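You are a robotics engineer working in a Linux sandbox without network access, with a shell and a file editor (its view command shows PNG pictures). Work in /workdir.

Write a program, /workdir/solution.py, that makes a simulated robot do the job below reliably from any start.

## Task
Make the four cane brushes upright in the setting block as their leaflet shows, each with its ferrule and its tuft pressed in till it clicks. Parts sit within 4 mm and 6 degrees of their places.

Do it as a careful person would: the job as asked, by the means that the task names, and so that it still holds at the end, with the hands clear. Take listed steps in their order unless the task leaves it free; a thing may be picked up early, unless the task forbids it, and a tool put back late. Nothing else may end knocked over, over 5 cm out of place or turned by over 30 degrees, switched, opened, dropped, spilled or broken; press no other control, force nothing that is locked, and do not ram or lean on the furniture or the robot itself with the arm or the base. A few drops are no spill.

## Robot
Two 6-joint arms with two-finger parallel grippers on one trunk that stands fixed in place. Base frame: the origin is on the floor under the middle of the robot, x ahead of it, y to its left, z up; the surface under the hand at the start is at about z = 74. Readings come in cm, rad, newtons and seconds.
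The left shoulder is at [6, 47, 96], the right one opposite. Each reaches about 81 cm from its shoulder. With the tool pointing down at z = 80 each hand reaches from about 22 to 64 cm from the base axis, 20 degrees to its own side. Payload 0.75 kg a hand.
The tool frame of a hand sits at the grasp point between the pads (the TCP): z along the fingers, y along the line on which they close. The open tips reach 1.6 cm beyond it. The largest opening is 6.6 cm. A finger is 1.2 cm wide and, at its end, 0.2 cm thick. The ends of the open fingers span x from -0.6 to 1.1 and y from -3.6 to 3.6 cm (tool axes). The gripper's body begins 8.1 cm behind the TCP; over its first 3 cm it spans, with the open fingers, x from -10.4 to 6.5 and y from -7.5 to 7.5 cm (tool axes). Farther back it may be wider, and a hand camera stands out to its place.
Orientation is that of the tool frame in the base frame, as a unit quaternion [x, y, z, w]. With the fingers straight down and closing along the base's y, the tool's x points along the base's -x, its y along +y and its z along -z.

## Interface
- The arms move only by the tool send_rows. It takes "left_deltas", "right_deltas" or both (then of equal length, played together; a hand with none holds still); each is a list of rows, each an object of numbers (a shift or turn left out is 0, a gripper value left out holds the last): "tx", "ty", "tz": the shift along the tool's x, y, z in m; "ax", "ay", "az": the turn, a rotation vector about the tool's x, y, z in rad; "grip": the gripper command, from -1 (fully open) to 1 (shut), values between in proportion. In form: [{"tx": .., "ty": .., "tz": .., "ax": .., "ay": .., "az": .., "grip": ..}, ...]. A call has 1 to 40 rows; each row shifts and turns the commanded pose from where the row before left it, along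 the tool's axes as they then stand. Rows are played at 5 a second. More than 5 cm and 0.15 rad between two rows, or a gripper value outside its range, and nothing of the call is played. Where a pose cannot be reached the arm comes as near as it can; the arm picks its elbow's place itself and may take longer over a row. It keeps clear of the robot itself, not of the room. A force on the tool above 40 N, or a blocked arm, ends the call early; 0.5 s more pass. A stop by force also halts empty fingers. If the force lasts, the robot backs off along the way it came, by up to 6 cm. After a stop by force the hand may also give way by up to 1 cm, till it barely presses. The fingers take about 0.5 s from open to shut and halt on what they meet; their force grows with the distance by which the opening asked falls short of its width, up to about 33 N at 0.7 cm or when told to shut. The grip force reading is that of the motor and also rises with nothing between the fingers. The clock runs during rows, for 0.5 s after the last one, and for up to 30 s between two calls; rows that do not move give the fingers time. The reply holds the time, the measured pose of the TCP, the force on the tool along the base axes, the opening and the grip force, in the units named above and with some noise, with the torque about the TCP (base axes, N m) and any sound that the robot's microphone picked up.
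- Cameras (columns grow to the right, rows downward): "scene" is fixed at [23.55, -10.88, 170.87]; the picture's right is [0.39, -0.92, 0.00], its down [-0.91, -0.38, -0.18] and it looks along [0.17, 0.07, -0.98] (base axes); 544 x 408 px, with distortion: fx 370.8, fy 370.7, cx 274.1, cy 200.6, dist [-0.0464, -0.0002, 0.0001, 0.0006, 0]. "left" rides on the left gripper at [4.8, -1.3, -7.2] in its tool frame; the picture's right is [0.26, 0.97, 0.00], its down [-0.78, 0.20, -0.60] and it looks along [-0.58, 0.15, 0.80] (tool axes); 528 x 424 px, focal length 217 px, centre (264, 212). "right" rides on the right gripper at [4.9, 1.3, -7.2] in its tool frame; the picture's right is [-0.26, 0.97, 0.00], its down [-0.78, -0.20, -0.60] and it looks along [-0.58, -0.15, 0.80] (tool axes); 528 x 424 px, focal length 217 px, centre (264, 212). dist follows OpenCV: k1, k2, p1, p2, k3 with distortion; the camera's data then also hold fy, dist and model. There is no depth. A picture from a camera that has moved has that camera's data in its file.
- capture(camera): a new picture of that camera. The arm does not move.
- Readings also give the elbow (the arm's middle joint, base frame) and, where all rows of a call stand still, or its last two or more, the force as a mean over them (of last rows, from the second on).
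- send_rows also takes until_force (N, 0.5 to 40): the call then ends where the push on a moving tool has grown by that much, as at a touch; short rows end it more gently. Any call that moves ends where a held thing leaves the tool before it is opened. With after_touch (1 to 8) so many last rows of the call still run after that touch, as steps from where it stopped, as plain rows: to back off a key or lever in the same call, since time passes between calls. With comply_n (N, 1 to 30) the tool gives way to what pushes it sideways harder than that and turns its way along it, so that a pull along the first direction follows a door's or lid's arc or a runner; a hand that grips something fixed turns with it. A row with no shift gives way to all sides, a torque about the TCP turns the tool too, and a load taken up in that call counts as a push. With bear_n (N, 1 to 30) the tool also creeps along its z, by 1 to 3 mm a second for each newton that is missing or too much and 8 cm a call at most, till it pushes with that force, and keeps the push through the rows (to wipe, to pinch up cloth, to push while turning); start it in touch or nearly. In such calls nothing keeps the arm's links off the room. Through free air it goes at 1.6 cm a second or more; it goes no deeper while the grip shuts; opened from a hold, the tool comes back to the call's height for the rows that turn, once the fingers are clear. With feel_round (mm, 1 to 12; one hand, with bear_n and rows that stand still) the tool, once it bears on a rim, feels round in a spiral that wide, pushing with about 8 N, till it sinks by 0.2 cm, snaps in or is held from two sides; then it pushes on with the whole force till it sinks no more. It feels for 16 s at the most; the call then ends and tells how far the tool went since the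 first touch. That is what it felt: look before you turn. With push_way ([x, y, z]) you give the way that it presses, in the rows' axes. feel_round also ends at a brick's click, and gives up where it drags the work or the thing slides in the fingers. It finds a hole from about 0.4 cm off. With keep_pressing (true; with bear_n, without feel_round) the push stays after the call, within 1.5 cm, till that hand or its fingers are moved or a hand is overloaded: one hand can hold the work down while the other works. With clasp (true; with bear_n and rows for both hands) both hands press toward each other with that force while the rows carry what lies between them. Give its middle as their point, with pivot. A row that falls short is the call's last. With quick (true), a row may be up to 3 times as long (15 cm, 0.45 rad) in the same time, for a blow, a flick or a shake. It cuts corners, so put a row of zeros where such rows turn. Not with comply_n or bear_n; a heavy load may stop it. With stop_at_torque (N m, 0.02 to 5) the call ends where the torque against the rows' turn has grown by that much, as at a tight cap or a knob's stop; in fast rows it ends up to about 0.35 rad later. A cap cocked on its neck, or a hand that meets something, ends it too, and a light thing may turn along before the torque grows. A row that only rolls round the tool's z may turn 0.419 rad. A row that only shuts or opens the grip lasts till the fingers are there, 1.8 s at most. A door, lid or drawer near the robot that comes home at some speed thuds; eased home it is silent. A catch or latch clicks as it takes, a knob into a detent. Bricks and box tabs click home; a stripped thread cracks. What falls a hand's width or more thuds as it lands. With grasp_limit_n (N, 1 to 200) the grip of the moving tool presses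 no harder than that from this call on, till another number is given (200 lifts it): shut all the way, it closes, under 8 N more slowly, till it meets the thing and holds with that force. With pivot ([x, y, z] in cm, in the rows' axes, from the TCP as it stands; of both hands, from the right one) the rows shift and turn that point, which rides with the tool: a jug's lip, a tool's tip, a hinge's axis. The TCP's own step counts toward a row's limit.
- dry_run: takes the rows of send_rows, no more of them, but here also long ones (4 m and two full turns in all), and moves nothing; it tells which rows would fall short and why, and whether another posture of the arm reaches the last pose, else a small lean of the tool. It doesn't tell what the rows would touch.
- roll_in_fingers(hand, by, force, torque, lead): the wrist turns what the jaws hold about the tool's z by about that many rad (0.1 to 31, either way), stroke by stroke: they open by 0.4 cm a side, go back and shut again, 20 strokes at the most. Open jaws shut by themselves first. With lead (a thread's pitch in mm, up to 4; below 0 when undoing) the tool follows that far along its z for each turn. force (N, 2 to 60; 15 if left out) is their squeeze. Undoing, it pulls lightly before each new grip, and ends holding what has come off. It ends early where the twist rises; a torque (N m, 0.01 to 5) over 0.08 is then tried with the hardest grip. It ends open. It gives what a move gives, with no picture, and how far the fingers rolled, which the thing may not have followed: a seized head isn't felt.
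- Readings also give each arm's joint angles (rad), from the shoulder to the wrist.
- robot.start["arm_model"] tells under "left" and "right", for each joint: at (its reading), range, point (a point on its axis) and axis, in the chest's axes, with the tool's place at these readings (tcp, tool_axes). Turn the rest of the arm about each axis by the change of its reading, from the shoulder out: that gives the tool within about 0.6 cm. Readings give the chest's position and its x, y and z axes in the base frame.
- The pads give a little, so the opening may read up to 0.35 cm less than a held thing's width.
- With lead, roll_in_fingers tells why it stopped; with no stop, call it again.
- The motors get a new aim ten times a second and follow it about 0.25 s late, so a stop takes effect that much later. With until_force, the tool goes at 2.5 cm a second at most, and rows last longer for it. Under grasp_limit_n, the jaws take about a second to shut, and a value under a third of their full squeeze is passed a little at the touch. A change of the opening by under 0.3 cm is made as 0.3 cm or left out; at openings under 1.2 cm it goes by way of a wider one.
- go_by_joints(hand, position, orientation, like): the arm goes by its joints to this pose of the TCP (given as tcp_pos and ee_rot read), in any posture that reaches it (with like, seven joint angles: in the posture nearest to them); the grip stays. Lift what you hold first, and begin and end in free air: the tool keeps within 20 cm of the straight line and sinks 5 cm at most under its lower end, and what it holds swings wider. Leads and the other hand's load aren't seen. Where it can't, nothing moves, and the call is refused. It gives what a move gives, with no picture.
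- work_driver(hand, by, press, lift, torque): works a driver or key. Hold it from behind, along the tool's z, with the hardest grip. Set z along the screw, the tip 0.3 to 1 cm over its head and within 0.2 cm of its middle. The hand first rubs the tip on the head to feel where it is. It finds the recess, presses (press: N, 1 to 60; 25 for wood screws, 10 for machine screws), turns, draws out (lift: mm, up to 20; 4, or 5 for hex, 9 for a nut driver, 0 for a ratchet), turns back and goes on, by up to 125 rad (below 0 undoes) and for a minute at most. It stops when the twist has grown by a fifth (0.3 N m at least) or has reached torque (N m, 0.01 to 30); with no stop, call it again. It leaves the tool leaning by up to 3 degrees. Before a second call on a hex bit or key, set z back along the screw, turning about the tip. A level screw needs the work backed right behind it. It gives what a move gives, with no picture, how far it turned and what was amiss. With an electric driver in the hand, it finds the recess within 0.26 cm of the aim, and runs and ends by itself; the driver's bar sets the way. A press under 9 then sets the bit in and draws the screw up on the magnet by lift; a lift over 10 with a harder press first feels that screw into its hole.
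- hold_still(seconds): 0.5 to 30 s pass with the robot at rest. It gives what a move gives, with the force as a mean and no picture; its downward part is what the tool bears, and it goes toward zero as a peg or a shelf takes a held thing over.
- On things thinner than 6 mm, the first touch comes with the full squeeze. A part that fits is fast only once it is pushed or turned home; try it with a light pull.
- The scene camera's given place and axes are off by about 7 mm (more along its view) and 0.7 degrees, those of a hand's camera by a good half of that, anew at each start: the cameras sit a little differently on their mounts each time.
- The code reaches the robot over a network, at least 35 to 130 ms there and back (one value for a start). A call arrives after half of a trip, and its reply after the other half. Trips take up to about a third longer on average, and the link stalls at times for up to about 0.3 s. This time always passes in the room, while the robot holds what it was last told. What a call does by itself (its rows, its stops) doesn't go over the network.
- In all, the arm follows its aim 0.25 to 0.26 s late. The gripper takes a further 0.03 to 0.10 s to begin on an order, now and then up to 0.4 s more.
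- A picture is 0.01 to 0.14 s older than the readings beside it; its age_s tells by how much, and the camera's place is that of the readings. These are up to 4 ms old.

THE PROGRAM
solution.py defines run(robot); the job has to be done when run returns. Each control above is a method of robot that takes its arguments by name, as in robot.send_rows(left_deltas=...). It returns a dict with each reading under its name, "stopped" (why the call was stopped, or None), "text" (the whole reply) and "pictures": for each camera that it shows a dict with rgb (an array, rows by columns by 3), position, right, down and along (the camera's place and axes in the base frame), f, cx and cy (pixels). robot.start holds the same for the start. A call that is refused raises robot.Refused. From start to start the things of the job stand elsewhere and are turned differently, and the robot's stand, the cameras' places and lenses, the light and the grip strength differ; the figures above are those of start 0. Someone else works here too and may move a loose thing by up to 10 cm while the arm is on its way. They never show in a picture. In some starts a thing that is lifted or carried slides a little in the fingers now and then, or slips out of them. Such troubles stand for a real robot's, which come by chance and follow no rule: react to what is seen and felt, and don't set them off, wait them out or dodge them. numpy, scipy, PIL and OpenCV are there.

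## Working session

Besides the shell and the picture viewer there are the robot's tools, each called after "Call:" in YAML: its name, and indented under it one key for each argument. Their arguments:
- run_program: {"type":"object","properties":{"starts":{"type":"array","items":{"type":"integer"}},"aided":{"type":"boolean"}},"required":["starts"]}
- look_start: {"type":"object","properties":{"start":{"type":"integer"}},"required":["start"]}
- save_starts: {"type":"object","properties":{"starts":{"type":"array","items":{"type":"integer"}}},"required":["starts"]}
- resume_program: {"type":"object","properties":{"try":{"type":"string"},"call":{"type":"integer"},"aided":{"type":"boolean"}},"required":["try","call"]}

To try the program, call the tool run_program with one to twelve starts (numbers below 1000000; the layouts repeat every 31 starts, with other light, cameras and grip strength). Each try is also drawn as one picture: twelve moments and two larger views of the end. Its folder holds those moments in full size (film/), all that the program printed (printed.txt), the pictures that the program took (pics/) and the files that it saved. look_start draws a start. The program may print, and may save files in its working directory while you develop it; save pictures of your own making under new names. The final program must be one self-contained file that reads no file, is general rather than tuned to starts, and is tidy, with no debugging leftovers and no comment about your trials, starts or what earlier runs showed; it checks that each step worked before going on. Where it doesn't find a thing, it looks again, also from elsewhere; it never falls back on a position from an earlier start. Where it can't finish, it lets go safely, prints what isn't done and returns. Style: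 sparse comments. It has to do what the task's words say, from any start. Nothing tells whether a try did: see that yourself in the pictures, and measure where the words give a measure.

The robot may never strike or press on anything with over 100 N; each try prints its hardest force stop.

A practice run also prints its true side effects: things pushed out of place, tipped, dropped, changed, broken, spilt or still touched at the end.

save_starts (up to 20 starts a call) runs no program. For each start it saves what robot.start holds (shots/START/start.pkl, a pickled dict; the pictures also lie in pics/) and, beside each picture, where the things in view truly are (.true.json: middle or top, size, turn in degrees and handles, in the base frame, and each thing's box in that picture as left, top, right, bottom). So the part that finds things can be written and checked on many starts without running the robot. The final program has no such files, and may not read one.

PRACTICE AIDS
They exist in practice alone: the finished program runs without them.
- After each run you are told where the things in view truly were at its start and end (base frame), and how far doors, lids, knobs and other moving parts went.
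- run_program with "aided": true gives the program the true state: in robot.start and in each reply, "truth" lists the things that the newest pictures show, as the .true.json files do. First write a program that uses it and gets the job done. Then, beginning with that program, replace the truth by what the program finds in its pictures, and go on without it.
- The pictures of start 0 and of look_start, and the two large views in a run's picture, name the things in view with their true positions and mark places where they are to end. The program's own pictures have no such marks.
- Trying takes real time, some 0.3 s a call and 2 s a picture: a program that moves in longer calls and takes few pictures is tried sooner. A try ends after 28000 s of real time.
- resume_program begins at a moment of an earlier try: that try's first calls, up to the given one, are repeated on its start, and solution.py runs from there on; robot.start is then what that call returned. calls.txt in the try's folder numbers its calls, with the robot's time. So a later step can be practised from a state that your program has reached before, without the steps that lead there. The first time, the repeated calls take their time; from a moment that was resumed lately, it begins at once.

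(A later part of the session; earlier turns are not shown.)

```bash
cd /workdir && cat src/e_plan.py
```

```text
# ---------------------------------------------------------------- keeping clear

TIP = np.array([0.42, 0.0, 1.0])
HOVER = 5.0


class Part:
    def __init__(self, shape, colour, T):
        self.shape, self.colour, self.T = shape, colour, T
        self.model, self.fixed, self.clicked = shape.model(colour), False, False

    def __str__(self):
        return f"{self.colour} {self.shape.name}".strip()

    @property
    def middle(self):
        return carry(self.T, UP * self.shape.length / 2)

    @property
    def poses(self):
        """A ferrule is the same from either end."""
        flipped = self.T @ pose(rot([np.pi, 0, 0]), UP * self.shape.length)
        return [self.T, flipped] if self.shape is FERRULE and lean(self.T) > 45 else [self.T]

    def distance(self, points):
        x, y, s = carry(inv(self.T), points).T
        beyond = np.maximum(-s, s - self.shape.length)
        return np.hypot(np.maximum(np.hypot(x, y) - self.shape.radius(s), 0), np.maximum(beyond, 0))


def box_distance(points, T, half):
    return np.linalg.norm(np.maximum(np.abs(carry(inv(T), points)) - half, 0), axis=1)


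def grip_on(s, pitch, roll=0):
    """The tool's pose in a part's frame when it holds the part s from its foot."""
    return placing(pointing(roll, pitch), TIP, UP * s)


def between_pads(held):
    """A part's pose in the tool's frame once the closing fingers have centred it."""
    return shifted(held, [0, -carry(held, UP * carry(inv(held), TIP)[2])[1], 0])


def roll_for(tilt, held):
    """The roll about the tool's z that tilts a held part by so many degrees."""
    return 2 * np.arcsin(min(np.sin(np.radians(tilt) / 2) / max(np.hypot(*held[:2, 2]), 0.01), 0.6))


def swing(a, b):
    """Joint readings from a to b; the forearm does not roll while the wrist is nearly straight."""
    path = np.linspace(a, b, int(np.abs(b - a) @ [25, 25, 18, 4, 8, 4] / 1.5) + 2)
    progress = np.cumsum(np.r_[0, 0.02 + (np.abs(path[1:, 4]) > 0.3)])
    path[:, 3::2] = a[3::2] + np.outer(progress / progress[-1], b[3::2] - a[3::2])
    return list(path)


class Room:
    """What is known to stand on the table, and where the hands fit in between."""

    def __init__(self, arms):
        self.arms, self.block, self.leaflet, self.parts, self.holder = arms, None, None, [], []

    def from_leaflet(self, points):
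        x, y, z = carry(inv(self.leaflet), points).T
        outside = np.maximum([0.525 * z - 0.85 * x, np.abs(y) - 21, np.maximum(z - 26.5, x - 20)], 0)
        return np.linalg.norm(outside, axis=0) - 0.4

    def on_table(self, points):
        """Whether loose parts may lie at these places."""
        x, y, z = carry(inv(self.block), points).T
        off_block = (np.abs(x) > 3.6) | (np.abs(y) > 13.4)
        return (x > -35) & (x < 20) & (np.abs(y) < 44) & off_block & (self.from_leaflet(points) > 0)

    def note_holder(self):
        """The holder lies under the tufts that stand."""
        feet = np.array([p.T[:3, 3] for p in self.parts if p.shape is TUFT and not p.fixed and lean(p.T) < 45])
        for foot in feet:
            along = rot(UP * np.radians(bearing(np.linalg.svd(feet - feet.mean(0))[2][0])))
            if all(norm(T[:2, 3] - foot[:2]) > 1.5 for T in self.holder):
                self.holder.append(pose(along, [*foot[:2], TABLE + 1.1]))

    def obstacles(self, arm, skip=None, other_hand=False):
        """A function that gives the distances of points from each thing in the way of this arm."""
        hands = [cKDTree(carry(a.T, hand_points(round(a.gap, 1)))) for a in self.arms if other_hand and a is not arm]
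        parts = [p for p in self.parts if p is not skip and p is not arm.part]

        def distances(points):
            beyond = -36.5 - carry(inv(self.block), points)[:, 1]
            clutter = np.maximum(-beyond, points[:, 2] - TABLE - np.interp(beyond, (8, 14), (1.7, 6)))
            rows = [points[:, 2] - TABLE, self.from_leaflet(points), clutter,
                    box_distance(points, shifted(self.block, -1.4 * UP), (3.2, 13, 1.4))]
            rows.append(np.min([rows[0] + 9] + [box_distance(points, T, (2.8, 2.2, 1.1)) for T in self.holder], 0))
            rows += [hand.query(points, distance_upper_bound=12)[0] - 0.5 for hand in hands]
            return np.array(rows + [p.distance(points) for p in parts])
        return distances

    def ease(self, arm, goal, gap, distances, near=None):
        """The cost of working with the tool at goal, and the posture for it."""
        q = arm.posture(goal) if near is None else arm.posture(goal, near)
        if q is None or abs(q[4]) < 0.22:
            return np.inf, None
        above = arm.posture(shifted(goal, HOVER * UP), q)
        if above is None:
            return np.inf, None
        points = hand_points(gap)
        margins = 0.2 + 0.09 * np.linalg.norm(points - TIP, axis=1)
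        crowding = (margins / np.maximum(distances(carry(goal, points)), 1e-3)).max(1)
        if crowding.max() > 2:
            return np.inf, None
        straight_wrist = min(abs(q[4]), abs(above[4])) if q[4] * above[4] > 0 else 0
        strain = np.maximum([(1 - min(q[2], above[2])) / 0.3, (0.6 - straight_wrist) / 0.2, (q[1] - 1.0) / 0.12], 0)
        return (crowding ** 2).sum() + (strain ** 2).sum() + 0.1 * (q[3] ** 2 + q[5] ** 2), q

    def best_turn(self, arm, frame, grip, gap, distances, tilt=0):
        """The easiest way round a part's axis for this grip: its cost and the tool's pose in the frame.

        With tilt, there must also be room to roll the part that far about its foot.
        """
        best, roll = (np.inf, None), roll_for(tilt, inv(grip))
        for turn in range(0, 360, 8):
            turned = pose(rot(UP * np.radians(turn))) @ grip
            cost, q = self.ease(arm, frame @ turned, gap, distances)
            if tilt and cost < best[0]:
                rolled = placing((frame @ turned)[:3, :3] @ rot(UP * roll), inv(grip)[:3, 3], frame[:3, 3] + 2 * UP)
                cost += 0.5 * self.ease(arm, rolled, 1.8, distances, q)[0] + roll ** 2
            best = min(best, (cost, turned), key=lambda option: option[0])
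        return best

    def route(self, arm, T):
        """Joint readings on a clear way to the pose T, in three legs."""
        q = arm.reaching(T)
        distances, start = self.obstacles(arm, other_hand=True), arm.T
        points = hand_points(round(arm.gap, 1))
        if arm.part:
            points = np.vstack([points, carry(arm.held, arm.part.shape.skin)])

        def way_out(at, posture, lift, draw):
            path = arm.line(posture, shifted(at, UP * lift - draw * heading(arm.radial(at[:3, 3]))))
            return path and [posture] + path

        def slack(path):
            poses = [arm.chain(p)[0] for p in path]
            clear = np.array([distances(carry(arm.true(p)[0], points)).min() for p in path])
            ends = [np.array([norm(P[:3, 3] - poses[i][:3, 3]) for P in poses]) for i in (0, -1)]
            wanted = np.minimum.reduce([np.full(len(path), 3.0), clear[0] + 0.2 * ends[0], clear[-1] + 0.2 * ends[1]])
            return (clear - wanted).min()

        options = []
        for lifts in ((0, 0), (3, 0), (0, 4), (4, 4), (8, 0), (0, 8), (8, 8), (13, 4), (4, 13), (13, 13), (19, 19)):
            for draw in (0.1, 0.7):
                up, down = way_out(start, arm.q, lifts[0], draw * lifts[0]), way_out(T, q, lifts[1], draw * lifts[1])
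                if up and down:
                    legs = [up, swing(up[-1], down[-1]), down[::-1]]
                    options.append((slack(sum(legs, [])), legs))
                    if options[-1][0] > -0.3:
                        return legs
        if options and max(o[0] for o in options) > -1.2:
            return max(options, key=lambda o: o[0])[1]
        raise NoWay(f"no clear way for the {arm.side} hand")

    def lookout(self, arm, point, toward, spans, slopes):
        """A pose from which the hand's camera sees the point beneath its fingers, looking about toward."""
        distances, points, best = self.obstacles(arm, other_hand=True), hand_points(round(arm.gap, 1)), (np.inf, None)
        for turn, span, slope, aside in itertools.product(range(-40, 41, 10), spans, slopes, (-20, 0, 20)):
            ray = heading(toward + turn) * np.cos(np.radians(slope)) - UP * np.sin(np.radians(slope))
            cost = (turn / 25) ** 2 + (span / spans[0]) ** 2 + ((slope - slopes[0]) / 20) ** 2 + (aside / 30) ** 2
            T = placing(pointing(toward + turn + aside, 78 - slope), arm.mount[:3, 3], point - span * ray)
            q = arm.posture(T) if cost < best[0] else None
            if q is not None and q[2] > 0.5:
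                clear = distances(carry(T, points)).min()
                hidden = distances(point - np.outer(np.arange(3.5, span), ray)).min() < 0.8
                cost += (2.5 / max(clear - 1.5, 1e-3)) ** 2 + 5 * hidden
                best = min(best, (cost, T), key=lambda o: o[0])
        if best[0] > 50:
            raise NoWay(f"the {arm.side} camera finds no place to look from")
        return best[1]
```

```bash
cd /workdir && sed -n 1,420p src/f_job.py
```

```text
# ---------------------------------------------------------------- the job

# Where the hands look from: place in the block's frame, yaw and pitch. The second list reaches farther out.
LOOKS = {"right": ([((-8, -6, 17), 35, 30), ((-18, 0, 20), 15, 5), ((-8, -18, 19), 70, 10),
                    ((-13, -8, 20), -60, 10), ((-22, -20, 23), 0, 5)],
                   [((-8, -28, 21), -5, 15), ((-22, -26, 22), -60, 0), ((-28, -8, 22), 60, -15), ((-28, -14, 22), -30, -20)]),
         "left": ([((-8, 8, 15), -45, 35), ((-12, 22, 17), -70, 0), ((-18, 20, 21), -15, 0)],
                  [((-7, 27, 19), 0, 10), ((-20, 30, 22), 40, 0), ((-28, 16, 22), -50, -15)])}
# Where to try a socket again, in leeways ahead and to the left.
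RETRIES = [(0, 0), (0, 0), (-1, 0), (0, -1), (1, 0), (0, 1), (0, 0), (-2, 0), (2, 0), (0, -2), (0, 2)]


class Brush:
    def __init__(self, colour, hole):
        self.colour, self.hole, self.parts = colour, hole, []

    def colour_of(self, shape):
        return {CANE: self.colour, FERRULE: "", TUFT: TUFT_FOR[self.colour]}[shape]

    def mouth(self, shape):
        """Where the foot of this kind of part goes in."""
        return self.hole + UP * (0 if shape is CANE else CANE.length - CANE.depth)

    def seat(self, shape):
        return upright(self.mouth(shape) - UP * shape.depth)


class Job:
    def __init__(self, robot):
        self.robot = robot
        self.left, self.right = self.arms = Arm(robot, "left"), Arm(robot, "right")
        self.room = Room(self.arms)
        self.brushes = []

    # ---- moving

    def other(self, arm):
        return self.left if arm is self.right else self.right

    def travel(self, arm, T):
        for leg in self.room.route(arm, T):
            if norm(leg[-1] - leg[0]) > 0.01:
                arm.follow(leg[1:][::-2][::-1], 0.7 if arm.part else 1.0)
        arm.play([], rest=1)

    def park(self, arm):
        place = arm.pivots[0] * [0, 0.7, 0] + [36, 0, TABLE + 25]
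        if norm(arm.T[:3, 3] - place) > 5:
            self.travel(arm, pose(pointing(arm.radial(place), 20), place))

    def close_in(self, arm, point, goal, aim, leeway, keenness, outward=False):
        """Brings a point of the tool down to its place in goal, which aim looks for anew from each height.

        leeway is the miss that will do: sideways, and up or down.
        """
        self.travel(arm, shifted(goal, arm.descent(goal, keenness, outward)[0] * HOVER))
        goal = aim(HOVER)
        for attempt in range(5):
            way, progress = arm.descent(goal, keenness, outward)
            if not attempt:
                arm.straight(shifted(goal, way * HOVER), 0.4)
            arm.straight(shifted(goal, way * 3.2), 0.2)
            for height in (2.2, 1.2, 0.5, 0, 0):
                arm.creep(point, carry(goal, point) + way * height, progress)
                if height in (2.2, 0.5):
                    goal = aim(height)
                miss = carry(arm.T, point) - carry(goal, point)
                dbg('  cone', height, 'miss', miss - way * height, 'rot', (rotvec(arm.T @ inv(goal)) * 57.3).round(1), ((arm.command - arm.q) * 1000).round(), way if height > 2 else '')
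                if not height and norm(miss / np.take(leeway, [0, 0, 1])) < 1 + 0.3 * attempt:
                    if norm(rotvec(inv(goal) @ arm.T)) < 0.06:
                        return progress
            arm.straight(shifted(goal, way * HOVER), 0.3)
        raise Trouble(f"the {arm.side} hand does not get to its place")

    # ---- seeing

    def sight(self, arm):
        """A view from the hand; where it shows the block, that corrects the model of the arm."""
        view, block = arm.look(), self.room.block
        doubt = max(4 / (1 + len(arm.sightings)), 1)
        if unit(view.eye - block[:3, 3])[2] > 0.22 and view.shows(view.project(carry(block, BLOCK.points))).sum() > 80:
            fit = Fit([view], BLOCK, block, doubt * np.repeat([0.012, 0.25], 3), about=view.T, search=2 + doubt)
            fit = Fit([view], BLOCK, fit.T, [0.05] * 3 + [1.0] * 3, reaches=(2, 2))
            dbg('  block', arm.side, 'sup %.2f n %d' % (fit.support, fit.count), np.degrees(rotvec(inv(block) @ fit.T)), (inv(block) @ fit.T)[:3, 3])
            if fit.support > 0.5 and fit.count > 60:
                arm.learn(inv(view.T) @ fit.T, block, fit.information)
                view.T = arm.T @ arm.mount
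        return view

    def view_from_both_sides(self, arm, point, toward, slopes):
        views = []
        self.park(self.other(arm))
        for turn in (-30, 30):
            with contextlib.suppress(NoWay):
                self.travel(arm, self.room.lookout(arm, point, toward + turn, (16, 20, 25), slopes))
                views.append(self.sight(arm))
        return arm.updated(views)

    def get_bearings(self):
        """Finds the block from above, then the parts and the marks from the hands."""
        blocks, leaflets = [], []
        for x, y, z in ((35, 35, 100), (28, 48, 104), (42, 55, 104)):
            for arm, side in zip(self.arms, (1, -1)):
                arm.anchor(pose(pointing(-20 * side, 0), [x, y * side, z]))
            view = View(self.robot.capture(camera="scene")["pictures"]["scene"])
            blocks.append(find_fixture(view, BLOCK, BLOCK_TOP))
            leaflets.append(find_fixture(view, LEAFLET, TABLE + 0.5))
            (count, block), (leaflet_count, leaflet) = (max(found, key=lambda f: f[0]) for found in (blocks, leaflets))
            if count > 100 and leaflet_count > 45:
                break
        if count < 80 or not leaflet_count:
            raise Trouble("the setting block and its leaflet are not to be seen")
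        self.room.block, self.room.leaflet = block, leaflet
        for arm in self.arms:
            arm.jaws(WIDEST)
            if not arm.calibrate():
                self.park(arm)
                arm.calibrate()
            dbg('mount', (inv(arm.given_mount) @ arm.mount)[:3, 3], arm.grey)
        marks = read_marks(self.survey(), block)
        dbg('marks', marks)
        if len(marks) < len(HOLES):
            raise Trouble("the marks on the block cannot be told apart")
        self.brushes = [Brush(marks[i], carry(block, [0, y, 0])) for i, y in enumerate(HOLES)]

    def survey(self, wide=False):
        """Looks over the table with both hands and notes every loose part."""
        room, seen = self.room, []
        for arm in (self.right, self.left):
            self.park(self.other(arm))
            arm.jaws(WIDEST)
            usual, farther, views = *LOOKS[arm.side], []
            for place, yaw, pitch in usual + farther * wide:
                with contextlib.suppress(NoWay):
                    self.travel(arm, room.block @ pose(pointing(yaw, pitch), place))
                    views.append(self.sight(arm))
            seen += arm.updated(views)
        views = seen
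        room.parts = [p for p in room.parts if p.fixed]
        for shape, colours in ((CANE, TUFT_FOR), (TUFT, TUFT_FOR.values()), (FERRULE, [""] * 4)):
            for part in room.parts:
                views = [view.without(carry(part.T, part.shape.skin)) for view in views]
            for colour in dict.fromkeys(colours):
                wanted = list(colours).count(colour) - sum(p.shape is shape and p.colour == colour for p in room.parts)
                found = find_parts(views, shape, colour, room.on_table, wanted)[:wanted] if wanted else []
                room.parts += [Part(shape, colour, T) for score, T in found if score > 0.4]
                dbg('  found', shape.name, colour, [(round(float(s), 2), fmt(T), near(shape.name, carry(T, UP * shape.length / 2))) for s, T in found])
        room.note_holder()
        return seen

    def examine(self, part):
        """Looks at a loose part closely, and round about if it has gone; tells whether it was found."""
        room, shape, middle = self.room, part.shape, part.middle
        arm = self.left if carry(inv(room.block), middle)[1] > (9 if shape is CANE else 15) else self.right
        views = self.view_from_both_sides(arm, middle, arm.radial(middle), (50, 65, 35))

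        def allowed(places):
            apart = [p.distance(places) > 0.3 for p in room.parts if p is not part]
            return np.all([room.on_table(places), np.linalg.norm(places - middle, axis=1) < 14, *apart], 0)
        found = [(score + 0.1 * (norm(T[:3, 3] - part.T[:3, 3]) < 1.5), T)
                 for score, T in find_parts(views, shape, part.colour, allowed, 2)
                 if allowed(carry(T, [UP * shape.length / 2]))[0]]
        score, T = max(found, key=lambda f: f[0], default=(0, None))
        dbg('  examined', part, np.array([f[0] for f in found]), fmt(part.T), T is not None and fmt(T), near(shape.name, middle))
        if score > 0.5:
            part.T = T
            room.note_holder()
        return score > 0.5

    def locate(self, shape, colour):
        for attempt in range(3):
            if attempt:
                self.survey(wide=attempt > 1)
            known = [p for p in self.room.parts if p.shape is shape and p.colour == colour and not p.fixed]
            part = min(known, key=lambda p: p.middle[0], default=None)
            if part and self.examine(part):
                return part
        raise Trouble(f"no {Part(shape, colour, None)} is to be found")

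    def measure_held(self, arm, view):
        """Where the part lies in the fingers: about as it was taken, unless it has slid."""
        if arm.gap < 0.9:
            raise Trouble(f"the {arm.part} is no longer in the fingers")
        model, guess = arm.part.shape.model(arm.part.colour, held=True), arm.T @ arm.taken
        about = arm.T @ pose(rot([0, np.arctan2(*arm.taken[::2, 2]), 0]), TIP)
        across, slides = 0.6 if arm is self.left else 0.15, np.array([0, -0.2, 0.2, 0.4, 0.6, 0.8, 1.0])
        fits = [Fit([view], model, guess @ pose(None, -UP * slide), [0.01, 0.015, 0.01, across / 4, 0.02, 0.1],
                    about=about, reaches=(3, 2, 2)) for slide in slides]
        fits.append(Fit([view], model, guess, [0.01, 0.12, 0.01, across, 0.02, 0.7], about=about, search=4))
        best = np.argmax([fit.support for fit in fits] - np.r_[0.12 * np.abs(slides), 0.15])
        arm.part.T = fits[best].T
        arm.held = inv(arm.T) @ arm.part.T
        dbg('  held', arm.part, best, '%.2f' % fits[best].support, np.array(model.presence(view, arm.part.T)), arm.held[:3, 3], 's %.2f' % carry(inv(arm.held), TIP)[2], fmt(arm.part.T), near(arm.part.shape.name, arm.part.middle))
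        if best == len(slides):
            arm.taken = between_pads(arm.held)
        else:
            arm.taken = arm.taken @ pose(None, -UP * slides[best])

    def inspect(self, brush, shape):
        """The pose of the part that stands on this brush's socket, or None."""
        seat, model = brush.seat(shape), shape.model(brush.colour_of(shape))
        views = self.view_from_both_sides(self.right, carry(seat, UP * shape.hold), 10, (35, 50))
        if not views:
            return None
        fit = Fit(views, model, seat, [0.012, 0.012, 1e-4, 0.08, 0.08, 0.6], about=pose(None, brush.hole), search=4)
        presence = np.mean([model.presence(view, fit.T)[0] for view in views])
        dbg('INSPECT', shape.name, '%.2f sup %.2f' % (presence, fit.support), fit.T[:3, 3] - seat[:3, 3], '%.1f' % lean(fit.T), near(shape.name, seat[:3, 3]))
        return fit.T if presence > 0.25 else None

    # ---- taking and leaving

    def grasp(self, arm, part, grip, spread):
        guess, views, shape = part.T, [], part.shape

        def aim(height):
            views.append(self.sight(arm))
            fit = Fit(arm.updated(views[-3:]), part.model, guess, spread,
                      about=pose(None, carry(guess, UP * shape.hold)), search=4)
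            dbg('  part', part, 'sup %.2f n %d' % (fit.support, fit.count), np.array(part.model.presence(views[-1], fit.T)), fit.x.round(1), fmt(fit.T), near(part.shape.name, part.middle))
            if part.model.presence(views[-1], fit.T)[0] < (0.25 if height == HOVER else 0.08):
                raise Trouble(f"the {part} is not where it was")
            part.T = fit.T
            return part.T @ grip
        arm.jaws(shape.opening)
        self.close_in(arm, TIP, part.T @ grip, aim, (0.3, 0.25), 0.5)
        held = between_pads(inv(arm.T) @ part.T)
        arm.jaws(0)
        dbg('gap', arm.gap, carry(inv(held), TIP))
        if not 1.2 < arm.gap < 2.15:
            arm.jaws(shape.opening)
            raise Trouble(f"the fingers have missed the {part}")
        arm.part, arm.held, arm.taken = part, held, held

    def pick(self, arm, part, grip):
        self.park(self.other(arm))
        self.grasp(arm, part, grip, [0.01, 0.01, 0.04 if lean(part.T) > 45 else 1e-4, 0.4, 0.4, 0.15])
        arm.straight(shifted(arm.T, UP * 4.5), 0.25, rest=1)
        self.measure_held(arm, arm.look())

    def let_go(self, arm):
        arm.part.T = arm.T @ arm.held
        arm.part = arm.held = None
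        arm.jaws(arm.gap + 1.5)

    def set_down(self, arm):
        """Lays the held part on a free spot that both hands reach."""
        room, part = self.room, arm.part
        shape, around = part.shape, room.obstacles(arm)
        spots = carry(room.block, [(x, y, 0) for x in range(-24, -9, 2) for y in range(2, 14, 2)])
        spots = spots * [1, 1, 0] + UP * (TABLE + 1)
        spot = spots[np.argmax(around(spots)[1:].min(0))] - UP
        stances = [(0, upright(spot + 0.1 * UP))] * (shape is FERRULE)
        for yaw, rise in itertools.product(range(0, 360, 30), (0, 0.3, 0.7)):
            foot = spot + UP * 1.1 - heading(yaw) * shape.length / 2
            stances.append((3 + 8 * rise, upright(foot, heading(yaw) + UP * (rise + shape.lying[1]))))
        options = [(extra, T, *room.best_turn(arm, T, inv(arm.held), 3.2, around)) for extra, T in stances]
        _, T, _, grip = min(options, key=lambda o: o[0] + o[2])
        if grip is None:
            raise NoWay(f"no place to put the {part} down")
        self.park(self.other(arm))
        self.close_in(arm, TIP, T @ grip, lambda height: T @ grip, (0.6, 0.4), 0.5)
        self.let_go(arm)
        arm.straight(shifted(arm.T, UP * 5), 0.3)

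    def insertion_costs(self, brush, part):
        """For each pitch of the right hand's grip, how hard it makes putting the part in."""
        around, shape = self.room.obstacles(self.right, part), part.shape
        costs = {pitch: self.room.best_turn(self.right, brush.seat(shape), grip_on(shape.hold, pitch), 2.8, around,
                                            shape.entry[0][0])[0] for pitch in range(25, 91, 5)}
        return {pitch: cost for pitch, cost in costs.items() if np.isfinite(cost)}

    def take(self, arm, part, s, costs):
        """Picks the part up s from its foot with the easiest of these pitches, if there is room for any."""
        around, best = self.room.obstacles(arm, part), (np.inf, None, None)
        for T, (pitch, extra) in itertools.product(part.poses, costs.items()):
            raised = shifted(T, UP * max(TABLE + 1.15 - carry(T, UP * s)[2], 0))
            cost, grip = self.room.best_turn(arm, raised, grip_on(s, pitch), part.shape.opening, around)
            if cost + extra < best[0]:
                best = cost + extra, T, inv(T) @ raised @ grip
        dbg('take', arm.side, part, '%.1f' % best[0], best[2] is not None and (round(180 - lean(best[2])), round(bearing((best[1] @ best[2])[:3, 2])), arm.posture(best[1] @ best[2])))
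        if best[2] is not None:
            part.T = best[1]
            self.pick(arm, part, best[2])
        return best[2] is not None

    def hand_over(self, pitch):
        left, right, room, part = self.left, self.right, self.room, self.left.part
        place = upright(carry(room.block, [-17, 10, 7]))
        grips = [pose(rot(UP * np.radians(turn))) @ inv(left.held) for turn in range(0, 360, 8)]
        self.park(right)
        self.travel(left, place @ max(grips, key=lambda g: g[:3, 2] @ heading(left.radial(place[:3, 3]) - 10)))
        self.measure_held(left, left.look())
        cost, grip = room.best_turn(right, part.T, grip_on(CANE.hold, pitch), CANE.opening, room.obstacles(right, part, True))
        dbg('handover', cost, pitch)
        if grip is None:
            raise NoWay(f"no room to hand the {part} over")
        self.grasp(right, part, grip, [0.03, 0.03, 1e-4, 0.5, 0.5, 0.5])
        self.let_go(left)
        left.straight(left.T @ pose(None, [0, 0, -6]), 0.5)
        self.measure_held(right, right.look())

    def fetch(self, brush, shape):
        """Gets the part into the right hand: directly, by way of the left hand or by way of a better spot."""
        while not self.right.part:
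            part = self.left.part or self.locate(shape, brush.colour_of(shape))
            costs = self.insertion_costs(brush, part)
            if not costs:
                raise NoWay(f"no room to put the {part} in")
            if shape is CANE and (self.left.part or self.take(self.left, part, 3.7, {75: 0, 90: 0, 105: 0})):
                self.hand_over(min(costs, key=costs.get))
            elif self.left.part or not self.take(self.right, part, shape.hold, costs):
                anyhow = dict.fromkeys(range(0, 181, 15), 0)
                for arm in self.arms:
                    if arm.part or self.take(arm, part, shape.hold, anyhow):
                        self.set_down(arm)
                        raise Trouble(f"the {part} had to be moved first")
                raise NoWay(f"no hand gets at the {part}")

    # ---- putting in

    def align(self, brush, earlier, slides, helped):
        """Measures the held part and its socket; gives where the socket's mouth is, or None if it is hidden.

        The right camera cannot tell well how far off the part is; helped, the left one does that from the side.
        """
        right, part = self.right, self.right.part
        shape, about = part.shape, pose(None, brush.mouth(part.shape))
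        if shape is CANE:
            model, guess, sway = BLOCK, self.room.block, [0.004] * 3
        else:
            model, guess, sway = socket_model(brush.colour, shape is TUFT), brush.seat(CANE), [0.015, 0.015, 1e-4]
        mouth = carry(inv(guess), brush.mouth(shape))
        own = self.sight(right)
        self.measure_held(right, own)
        earlier.append(own.without(carry(part.T, shape.skin)))
        socket = Fit(right.updated(earlier[-3:]), model, guess, sway + [0.3, 0.3, 0.1], about=about, search=4)
        if socket.support < 0.3:
            return None
        socket = Fit(earlier[-1:], model, socket.T, [0.002] * 3 + [0.06, 0.06, 0.02], about=about, reaches=(2, 2))
        found, ray = carry(socket.T, mouth), part.T[:3, 3] - own.eye
        dbg('  socket %.2f' % socket.support, found - brush.mouth(shape), 'ERR own', err(part, brush, found))
        if helped:
            other = self.sight(self.left)
            seen = Fit([other], model, socket.T, sway + [0.4] * 3, about=about, search=4)
            other.T = shifted(other.T, found - carry(seen.T, mouth))
            fingers = hand_points(round(right.gap, 1))
            nearer = (fingers[:, 2] > -8) & (fingers[:, 1] * carry(inv(right.T), other.eye)[1] > 0)
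            beside = Fit([other.without(carry(right.T, fingers[nearer]))], shape.model(part.colour, held=True), part.T,
                         [0.02, 0.02, 1e-4, 0.2, 0.2, 0.2], search=4)
            ahead, off = unit(np.cross(UP, found - other.eye)), beside.T[:3, 3] - part.T[:3, 3]
            slide = (off @ ahead) * (unit(ray) @ ahead) / ((unit(ray) @ ahead) ** 2 + 0.01)
            dbg('  beside %.2f %.2f n %d' % (seen.support, beside.support, beside.count), 'slide %.2f range %.2f' % (slide, norm(ray) + slide), off - slide * unit(ray), 'ERR two', err(part, brush, found - slide * unit(ray)))
            if min(seen.support, beside.support) > 0.35 and abs(slide) < 1.2 and abs(off[2] - slide * unit(ray)[2]) < 0.6:
                slides.append(slide)
        if slides:
            usual = np.median(slides[-5:])
            right.held = inv(right.T) @ shifted(part.T, unit(ray) * np.clip(slides[-1], usual - 0.2, usual + 0.2))
        return found

    def watch(self, point, toward, slopes):
        """Brings the left camera to where it sees the point from the side, if it can."""
        with contextlib.suppress(NoWay):
            self.left.jaws(0)
            self.travel(self.left, self.room.lookout(self.left, point, toward, (15, 18, 22, 26, 31), slopes))
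            return True
        return False

    def enter(self, brush, seat, helped, offset):
        """Hooks the tilted part into its socket and rights it; gives the socket's mouth if it went in."""
        right, shape, views, slides = self.right, self.right.part.shape, [], []
        mouth, hooked = brush.mouth(shape), shape.entry[0][0] > 0

        def waypoint(tilt, aside, depth):
            level = turn_onto((seat @ right.held)[:3, 2], UP) @ seat[:3, :3]
            low = unit(level @ rot(UP * roll_for(max(tilt, 1), right.held)) @ right.held[:3, 2] * [1, 1, 0])
            return placing(level @ rot(UP * roll_for(tilt, right.held)), right.held[:3, 3],
                           mouth + offset + low * aside - UP * depth)

        def aim(height):
            found = self.align(brush, views, slides, helped and height < HOVER)
            if found is not None:
                mouth[:] = found
            elif height < 1:
                raise Trouble(f"the socket for the {right.part} is not to be seen")
            foot[:] = right.held[:3, 3]
            return shifted(waypoint(*shape.entry[0]), short)
        foot = right.held[:3, 3].copy()
        short = 0.2 * right.descent(seat, 1, hooked)[0] * [1, 1, 0]
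        progress = self.close_in(right, foot, waypoint(*shape.entry[0]), aim, (shape.leeway, 0.35), 1, hooked)
        free = right.trail
        TRACE.clear()
        for before, step in zip(shape.entry, shape.entry[1:]):
            roll, target = roll_for(step[0], right.held) - roll_for(before[0], right.held), carry(waypoint(*step), foot)
            lowest = carry(right.T @ pose(rot(UP * roll)), foot)[2] - 0.55 + right.trail - free
            if hooked:
                right.creep(foot, np.r_[target[:2], max(target[2], lowest)], progress, roll)
            else:
                right.glide(UP * (before[2] - step[2]))
            TRACE.append('%d,%d,%d/%d' % (*((carry(right.T, foot) - target) * 100), (right.trail - free) * 100))
        if (mouth - carry(right.T, foot))[2] < 0.45:
            right.play([right.command + 6 * right.bearing_down(foot)], 0.2, rest=2)
            TRACE.append('P %s' % (carry(right.T, foot) - mouth))
        depth = (mouth - carry(right.T, foot))[2]
        dbg('ENTRY', shape.name, shape.entry[0][0], offset, ' '.join(TRACE), 'D %.2f' % depth, right.reply['right_ft_force'][2], SNAP(self), near(shape.name, mouth), near('cane', brush.hole))
        if depth > 0.45 and shape is TUFT:
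            found = self.align(brush, views, slides, helped)
            dbg('CHECK', found is not None and carry(right.T, right.held[:3, 3]) - found)
            if found is not None and norm((carry(right.T, right.held[:3, 3]) - found)[:2]) > 0.7:
                return None
        return mouth if depth > 0.45 else None

    def press(self, mouth):
        """Sinks the entered part and pushes it till it clicks or is home."""
        right, shape = self.right, self.right.part.shape
        foot, free = right.held[:3, 3], right.trail

        def depth():
            return (mouth - carry(right.T, foot))[2]
        for _ in range(12):
            if depth() > shape.depth + 0.3 or right.trail - free > 0.5:
```

```bash
cd /workdir && sed -n 420,580p src/f_job.py; cat src/d_find.py; cat dev/ctx.sh dev/guard.py dev/dbg.py build.sh
```

```text
            if depth() > shape.depth + 0.3 or right.trail - free > 0.5:
                break
            right.glide(0.3 * (mouth - carry(right.T, foot)) * [1, 1, 0] - 0.35 * UP)
            dbg('  sink', carry(right.T, foot) - mouth, 'lag %.2f' % (right.trail - free), right.reply['right_ft_force'])
        command, q, T, start = right.command, right.q, right.T, depth()
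        for force in range(3, shape.push + 1, 3):
            if right.clicked or depth() > shape.depth + 0.7 or right.reply["right_ft_force"][2] > 32:
                break
            sunk = np.linalg.solve(right.true(q)[1], np.r_[UP * (start - min(depth(), shape.depth)), 0, 0, 0])
            right.play([command + sunk + force * right.bearing_down(foot)], 0.3, rest=2)
            dbg('  press', force, carry(right.T, foot) - mouth, right.reply['right_ft_force'], (rotvec(right.T @ inv(T)) * 57.3).round(1))
        dbg('PRESSED', right.clicked, '%.2f' % depth(), SNAP(self), near(shape.name, mouth), near('cane', mouth))
        right.play([right.q + right.lead(np.zeros(6), right.q)], 0.3, rest=1)

    def push_home(self, mouth):
        """Presses the entered part in and lets go of it, come what may."""
        right, part = self.right, self.right.part
        right.clicked = False
        with contextlib.suppress(Trouble):
            self.press(mouth)
        part.clicked |= right.clicked
        self.let_go(right)
        right.straight(shifted(right.T, -3 * heading(bearing(right.T[:3, 2])) + UP * 1.5), 0.3)

    def insert(self, brush):
        right, room, part = self.right, self.room, self.right.part
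        shape, mouth = part.shape, brush.mouth(part.shape)
        cost, grip = room.best_turn(right, brush.seat(shape), inv(right.held), 2.8, room.obstacles(right), shape.entry[0][0])
        if grip is not None:
            seat = upright(mouth) @ grip
            dbg('place', cost, bearing(seat[:3, 2]), right.reaching(seat))
            self.travel(right, shifted(seat, right.descent(seat, 1, True)[0] * HOVER))
            yaw = bearing(seat[:3, 2])
            helped = shape is not FERRULE and self.watch(mouth + UP, yaw - 90, (30, 40, 50) if shape is CANE else (16, 24, 32))
            for ahead, aside in RETRIES:
                found = self.enter(brush, seat, helped, (heading(yaw) * ahead + heading(yaw + 90) * aside) * shape.leeway)
                if found is not None:
                    self.push_home(found)
                    return
                right.straight(shifted(right.T, UP * 3), 0.2)
        self.set_down(right)
        raise Trouble(f"the {part} does not go in as it was held")

    def press_again(self, brush, part):
        """Takes a part that stands too high on its socket, and pushes it home."""
        right, shape = self.right, part.shape
        costs = self.insertion_costs(brush, part)
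        _, grip = self.room.best_turn(right, part.T, grip_on(shape.hold, min(costs, key=costs.get, default=55)),
                                      shape.opening, self.room.obstacles(right, part))
        if grip is None:
            raise NoWay(f"no room to press the {part}")
        self.grasp(right, part, grip, [0.01, 0.01, 1e-4, 0.2, 0.2, 0.2])
        self.push_home(np.r_[part.T[:2, 3], brush.mouth(shape)[2]])

    # ---- the whole

    def recover(self):
        """After a trouble: forgets what is no longer held and lifts the hands clear."""
        for arm in self.arms:
            with contextlib.suppress(Trouble):
                arm.play([], rest=2)
                if arm.part and (arm.gap < 0.9 or (arm is self.left and self.right.part)):
                    self.let_go(arm)
        for arm in self.arms[::-1]:
            with contextlib.suppress(Trouble):
                if arm.T[2, 3] < TABLE + 20:
                    arm.straight(shifted(arm.T, 4 * UP - 1.5 * heading(bearing(arm.T[:3, 2]))), 0.3, rest=1)
                if arm.astray:
                    arm.anchor(arm.T)

    def empty_hands(self):
        for arm in self.arms[::-1]:
            if arm.part:
                with contextlib.suppress(Trouble):
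                    self.set_down(arm)

    def seat_fully(self, brush, part):
        """Tells whether the part is on its socket; if it is, presses it till it is home."""
        seat = brush.seat(part.shape)
        for _ in range(4):
            T = self.inspect(brush, part.shape)
            if T is None:
                return False
            part.T = T
            if T[2, 3] < seat[2, 3] + 0.3 and (part.clicked or part.shape is not TUFT):
                part.T, part.fixed = seat, True
                return True
            self.press_again(brush, part)
        raise Trouble(f"the {part} is not home yet")

    def fit_part(self, brush, shape):
        """Puts one part into its place, with as many goes as it takes within reason."""
        part = None
        for attempt in range(9):
            try:
                if self.right.part or not part:
                    self.fetch(brush, shape)
                    part = self.right.part
                    self.insert(brush)
                if self.seat_fully(brush, part):
                    brush.parts.append(part)
                    return
                print(f"The {part} is not on the {brush.colour} brush.")
                part = None
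            except Trouble as trouble:
                print(f"Trouble with the {brush.colour} brush: {trouble}.")
                dbg('TROUBLE', trouble)
                self.recover()
                if attempt % 3 == 2:
                    self.empty_hands()
                if part and part.distance(brush.mouth(shape)[None])[0] > 2:
                    part = None
        self.stand_clear()

    def stand_clear(self):
        self.recover()
        self.empty_hands()
        for arm in self.arms[::-1]:
            with contextlib.suppress(Trouble):
                self.park(arm)

    def nearness(self, brush, shape):
        """Tufts stand close together, so the nearest has to be taken first."""
        tufts = [p for p in self.room.parts if shape is p.shape is TUFT and p.colour == brush.colour_of(TUFT)]
        return min((norm(p.middle - self.right.pivots[0]) for p in tufts), default=0)

    def work(self):
        self.get_bearings()
        for step, shape in enumerate(SHAPES):
            for brush in sorted(self.brushes, key=lambda b: self.nearness(b, shape)):
                if len(brush.parts) == step:
                    dbg('=====', shape.name, brush.colour)
                    self.fit_part(brush, shape)
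        for brush in self.brushes:
            if len(brush.parts) == len(SHAPES) and self.inspect(brush, TUFT) is None:
                brush.parts.pop().fixed = False
                self.fit_part(brush, TUFT)


def run(robot):
    job = Job(robot)
    try:
        job.work()
    except Trouble as trouble:
        print(f"The work is broken off: {trouble}.")
    if job.room.block is not None:
        job.stand_clear()
    undone = [f"the {shape.name} of the {brush.colour} brush" for brush in job.brushes for shape in SHAPES[len(brush.parts):]]
    if undone or not job.brushes:
        print(f"Not done: {', '.join(undone) or 'any of the brushes'}.")
    else:
        print("All four brushes are made.")
# ---------------------------------------------------------------- finding things

def find_fixture(view, model, height):
    """A thing that stands on the table, by a search of all of it: how many of its edge points show, and its pose."""
    places = np.mgrid[30:85:1.25, -45:45:1.5].reshape(2, -1).T
    found = []
    for yaw in range(-60, 61, 4):
        poses = np.tile(pose(rot(UP * np.radians(yaw)), UP * height), (len(places), 1, 1))
        poses[:, :2, 3] = places
        scores = model.score(view, poses, max(2.0, 0.55 * view.f[0] / (view.eye[2] - TABLE)))
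        found += [(scores[i], poses[i]) for i in np.argsort(-scores)[:3]]
    fits = [Fit([view], model, T, [0.01, 0.01, 0.05, 1, 1, 0.5], search=4, reaches=(2, 2))
            for _, T in sorted(found, key=lambda f: -f[0])[:8]]
    fit = max(fits, key=lambda f: f.count)
    dbg('find fixture', np.array([f.support for f in fits]), fit.count, fit.T[:3, 3], bearing(fit.T[:3, 0]))
    return fit.count * (fit.support > 0.45), pose(rot(UP * np.radians(bearing(fit.T[:3, 0]))), [*fit.T[:2, 3], height])


def read_marks(views, block):
    """The colours of the marks at the holes."""
    spots = carry(block, [[(-2.2, y + aside, 0) for aside in (-0.6, 0, 0.6)] for y in HOLES])
    tones = [np.where(v.shows(v.project(spots))[..., None], sample(v.tones, v.project(spots)), np.nan) for v in views]
    tones = np.concatenate(tones, 1)
    if np.isnan(tones).all(1).any():
        raise Trouble("the marks on the block are not all in sight")
    brightness, redness, yellowness = np.nanmedian(tones, 1).T
    red, blue = np.argmax(redness), np.argmin(yellowness)
    rest = [i for i in np.argsort(brightness) if i not in (red, blue)]
    return dict(zip((red, blue, rest[0], rest[-1]), ("red", "blue", "black", "white")))


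def resting_spread(T, across, height):
    """How a part at rest may be off: it can turn on the table but hardly tilt."""
    return [0.012, 0.012, 0.06 if lean(T) > 45 else 1e-4, across, across, height]


def hints(view, shape, model, allowed):
    """Scored poses in which this one view might show the part."""
    s0, _, s1, _, paint, _ = max(model.bands, key=lambda band: band[5])
    like = cv2.GaussianBlur(likeness(view.tones, np.float32(PAINTS[paint])), (0, 0), 1.2) * view.free
    seeds = np.argwhere(like[::2, ::2] > 0.4)[:, ::-1] * 2.0
    poses = []
    for stance in shape.stances:
        key = carry(stance, UP * (s0 + s1) / 2)
        places = view.on_level(seeds, key[2])
        places = places[np.linalg.norm(places - view.eye, axis=1) < 55]
        places = places[np.unique(np.round(places[:, :2] / 0.4) @ [1, 1e4], return_index=True)[1]]
        places = places[allowed(places)]
        poses.append(np.tile(stance, (len(places), 1, 1)))
        poses[-1][:, :3, 3] += places - key
    poses = np.concatenate(poses)
    if not len(poses):
        return []
    scores = np.concatenate([model.score(view, poses[i:i + 4000], 1.5) for i in range(0, len(poses), 4000)])
    return [(scores[i], poses[i]) for i in np.argsort(-scores)[:400] if scores[i] > 0.3]


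def find_parts(views, shape, colour, allowed, most):
    """The best places for such a part, checked against all views: (score, pose), best first."""
    model, middle, tried, found = shape.model(colour), UP * shape.length / 2, [], []
    for _, T in sorted((h for view in views for h in hints(view, shape, model, allowed)), key=lambda h: -h[0]):
        if len(tried) == 3 * most + 2:
            break
        if any(norm(carry(T, middle) - carry(P, middle)) < 1.6 and (lean(T) > 45) == (lean(P) > 45) for P in tried):
            continue
        tried.append(T)
        seeing = [v for v in views if v.shows(v.project(carry(T, shape.skin))).mean() > 0.7 and norm(v.eye - T[:3, 3]) < 60]
        if seeing:
            seeing.sort(key=lambda v: -model.score(v, T[None], 2.5)[0])
            T = Fit(seeing[:3], model, T, resting_spread(T, 0.4, 0.25 if shape is CANE else 0.1),
                    about=pose(None, carry(T, middle)), search=3, reaches=(), tries=450).T
            scores = sorted((model.score(v, T[None], 1.5)[0] for v in seeing), reverse=True)
            scores = (scores + [0.5 * scores[0]])[:max(2, len(scores) * 3 // 4)]
            found.append((np.mean(scores) - 0.06 * (lean(T) > 45 and shape is not CANE), T))
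    best = []
    for score, T in sorted(found, key=lambda f: -f[0]):
        if all(norm(carry(T, middle) - carry(P, middle)) > 1.7 for _, P in best):
            best.append((score, T))
    return best


#!/bin/bash
# ctx.sh RUN PATTERN BEFORE AFTER [nth]
grep -v "  block\| cone " /workdir/runs/$1/dbg.txt | awk -v p="$2" -v b=$3 -v a=$4 -v n=${5:-1} '{L[NR]=$0} $0~p{c++; if(c==n)h=NR} END{for(i=h-b;i<=h+a;i++)print L[i]}' | sed -E 's/ +/ /g' | cut -c1-${W:-190}
MAXTR=14
import pickle, time, os
np.set_printoptions(precision=2,suppress=True,linewidth=200)
_F=open('dbg.txt','w')
DBG={'n':0,'truth':None,'t':0,'fits':[],'calls':0,'moves':[]}
def dbg(*a):
    if a[0]=='TROUBLE':
        DBG['tr']=DBG.get('tr',0)+1
        if DBG['tr']>globals().get('MAXTR',99): raise RuntimeError('too many troubles: %s'%a[1])
    print('%6.1f #%d'%(DBG['t'],DBG['calls']),*a,file=_F,flush=True)
def truth(name): return [t for t in (DBG['truth'] or []) if name in t['name']]
def tr(name): return [(t['name'][:8],t['centre'],t['yaw'],t['tilt']) for t in truth(name)]
TRACE=[]
def fmt(T): return '%s/%s'%(T[:3,3],np.degrees(np.arcsin(T[:3,2])).round(1))
def near(name,p):
    t=tr(name); t=min(t,key=lambda t:norm(np.array(t[1])-p)) if t else None; return t and '<%s %d %d>'%t[1:]
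def SNAP(J): J.right.look(); return ''
def err(part,brush,found):
    t=truth(part.shape.name)
    if not t: return ''
    i=list(TUFT_FOR).index(brush.colour)
    m=np.array([60.7,-8+HOLES[i],brush.mouth(part.shape)[2]]); rel=part.middle-found
    t=min(t,key=lambda t:norm(np.array(t['centre'])-m-rel)); return rel-(np.array(t['centre'])-m)
class EndOfLog(BaseException): pass
class Tap:
    def __init__(s,r,replay=None):
        s._r=r; s.Refused=r.Refused; s.log=[]; s.old=[]
        if replay:
            s.dir='/workdir/runs/'+replay[0]; D=pickle.load(open(s.dir+'/dbg.pkl','rb')); s.old=D['log'][:replay[1]]; s.start=D['start']
        else: s.start=r.start
        DBG['truth']=s.start.get('truth')
    def __getattr__(s,n):
        def g(**k):
            i=DBG['calls']
            if i<len(s.old):
                assert s.old[i][0]==n,('replay differs',i,n,s.old[i][0])
                r=dict(s.old[i][2])
                if 'refused' in r:
                    DBG['calls']+=1; s.log.append(s.old[i]); raise s.Refused(r['refused'])
                if n=='capture': r['pictures']={k['camera']:dict(r['pic'],rgb=cv2.imread(s.dir+'/v%04d.png'%(i+1))[...,::-1].copy())}
            else:
                try: r=getattr(s._r,n)(**k)
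                except s.Refused as e:
                    DBG['calls']+=1; s.log.append((n,k,{'refused':str(e)})); dbg('REFUSED',n,e); raise
            DBG['calls']+=1
            if r.get('truth') is not None: DBG['truth']=r['truth']
            DBG['t']=r.get('time_s',DBG['t'])
            extra=[l for l in r['text'].split('\n') if l and not l.startswith(('time_s','left_','right_','chest','left joints','right joints','taken'))]
            if extra: dbg('TEXT',n,extra)
            keep={a:b for a,b in r.items() if a!='pictures'}
            if n=='capture':
                DBG['pic']=p=r['pictures'][k['camera']]; keep['pic']={a:b for a,b in p.items() if a!='rgb'}
                cv2.imwrite('v%04d.png'%DBG['calls'],np.asarray(p['rgb'])[...,::-1])
                VIEWS[DBG['calls']]=dict(side=k['camera'],truth=DBG['truth'],pic=keep['pic'])
            s.log.append((n,k,keep))
            return r
        return g
_Fit=Fit
class Fit(_Fit):
    def __init__(s,views,outline,guess,spread,*a,**k):
        _Fit.__init__(s,views,outline,guess,spread,*a,**k); i=0
        for view,uv in zip(views,getattr(s,'traces',[])):
            DBG['fits'].append(dict(id=view.id,uv=uv,w=s.weight[i:i+len(uv)],T=s.T,VT=view.T.copy(),guess=guess,sup=s.support,x=s.x,k=(type(outline).__name__,len(uv)))); i+=len(uv)
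_vi=View.__init__
def _v(self,*a,**k):
    _vi(self,*a,**k); self.id=DBG['calls']
View.__init__=_v
_look=Arm.look
VIEWS={}
def look(self,*a,**k):
    v=_look(self,*a,**k)
    VIEWS[v.id].update(T=v.T.copy(),mount=self.mount,gap=self.gap,q=self.q.copy(),grey=self.grey)
    return v
Arm.look=look
_play=Arm.play
def play(self,commands,*a,**k):
    q0,c0=self.q.copy(),self.command.copy()
    try: return _play(self,commands,*a,**k)
    finally: DBG['moves'].append(dict(n=DBG['calls'],side=self.side,q0=q0,c0=c0,cs=np.array(commands),q=self.q.copy(),c=self.command.copy(),T=self.T))
Arm.play=play
_run=run
def run(robot):
    tap=Tap(robot,globals().get('REPLAY'))
    try: _run(tap)
    except Exception as e:
        import traceback; dbg(traceback.format_exc()[-900:]); print('CRASH',repr(e))
    finally: pickle.dump(dict(views=VIEWS,fits=DBG['fits'],log=tap.log,start=tap.start,moves=DBG['moves']),open('dbg.pkl','wb'))
#!/bin/bash
cd /workdir; cat src/*.py "$@" dev/dbg.py > solution.py; python3 -m py_compile solution.py
```

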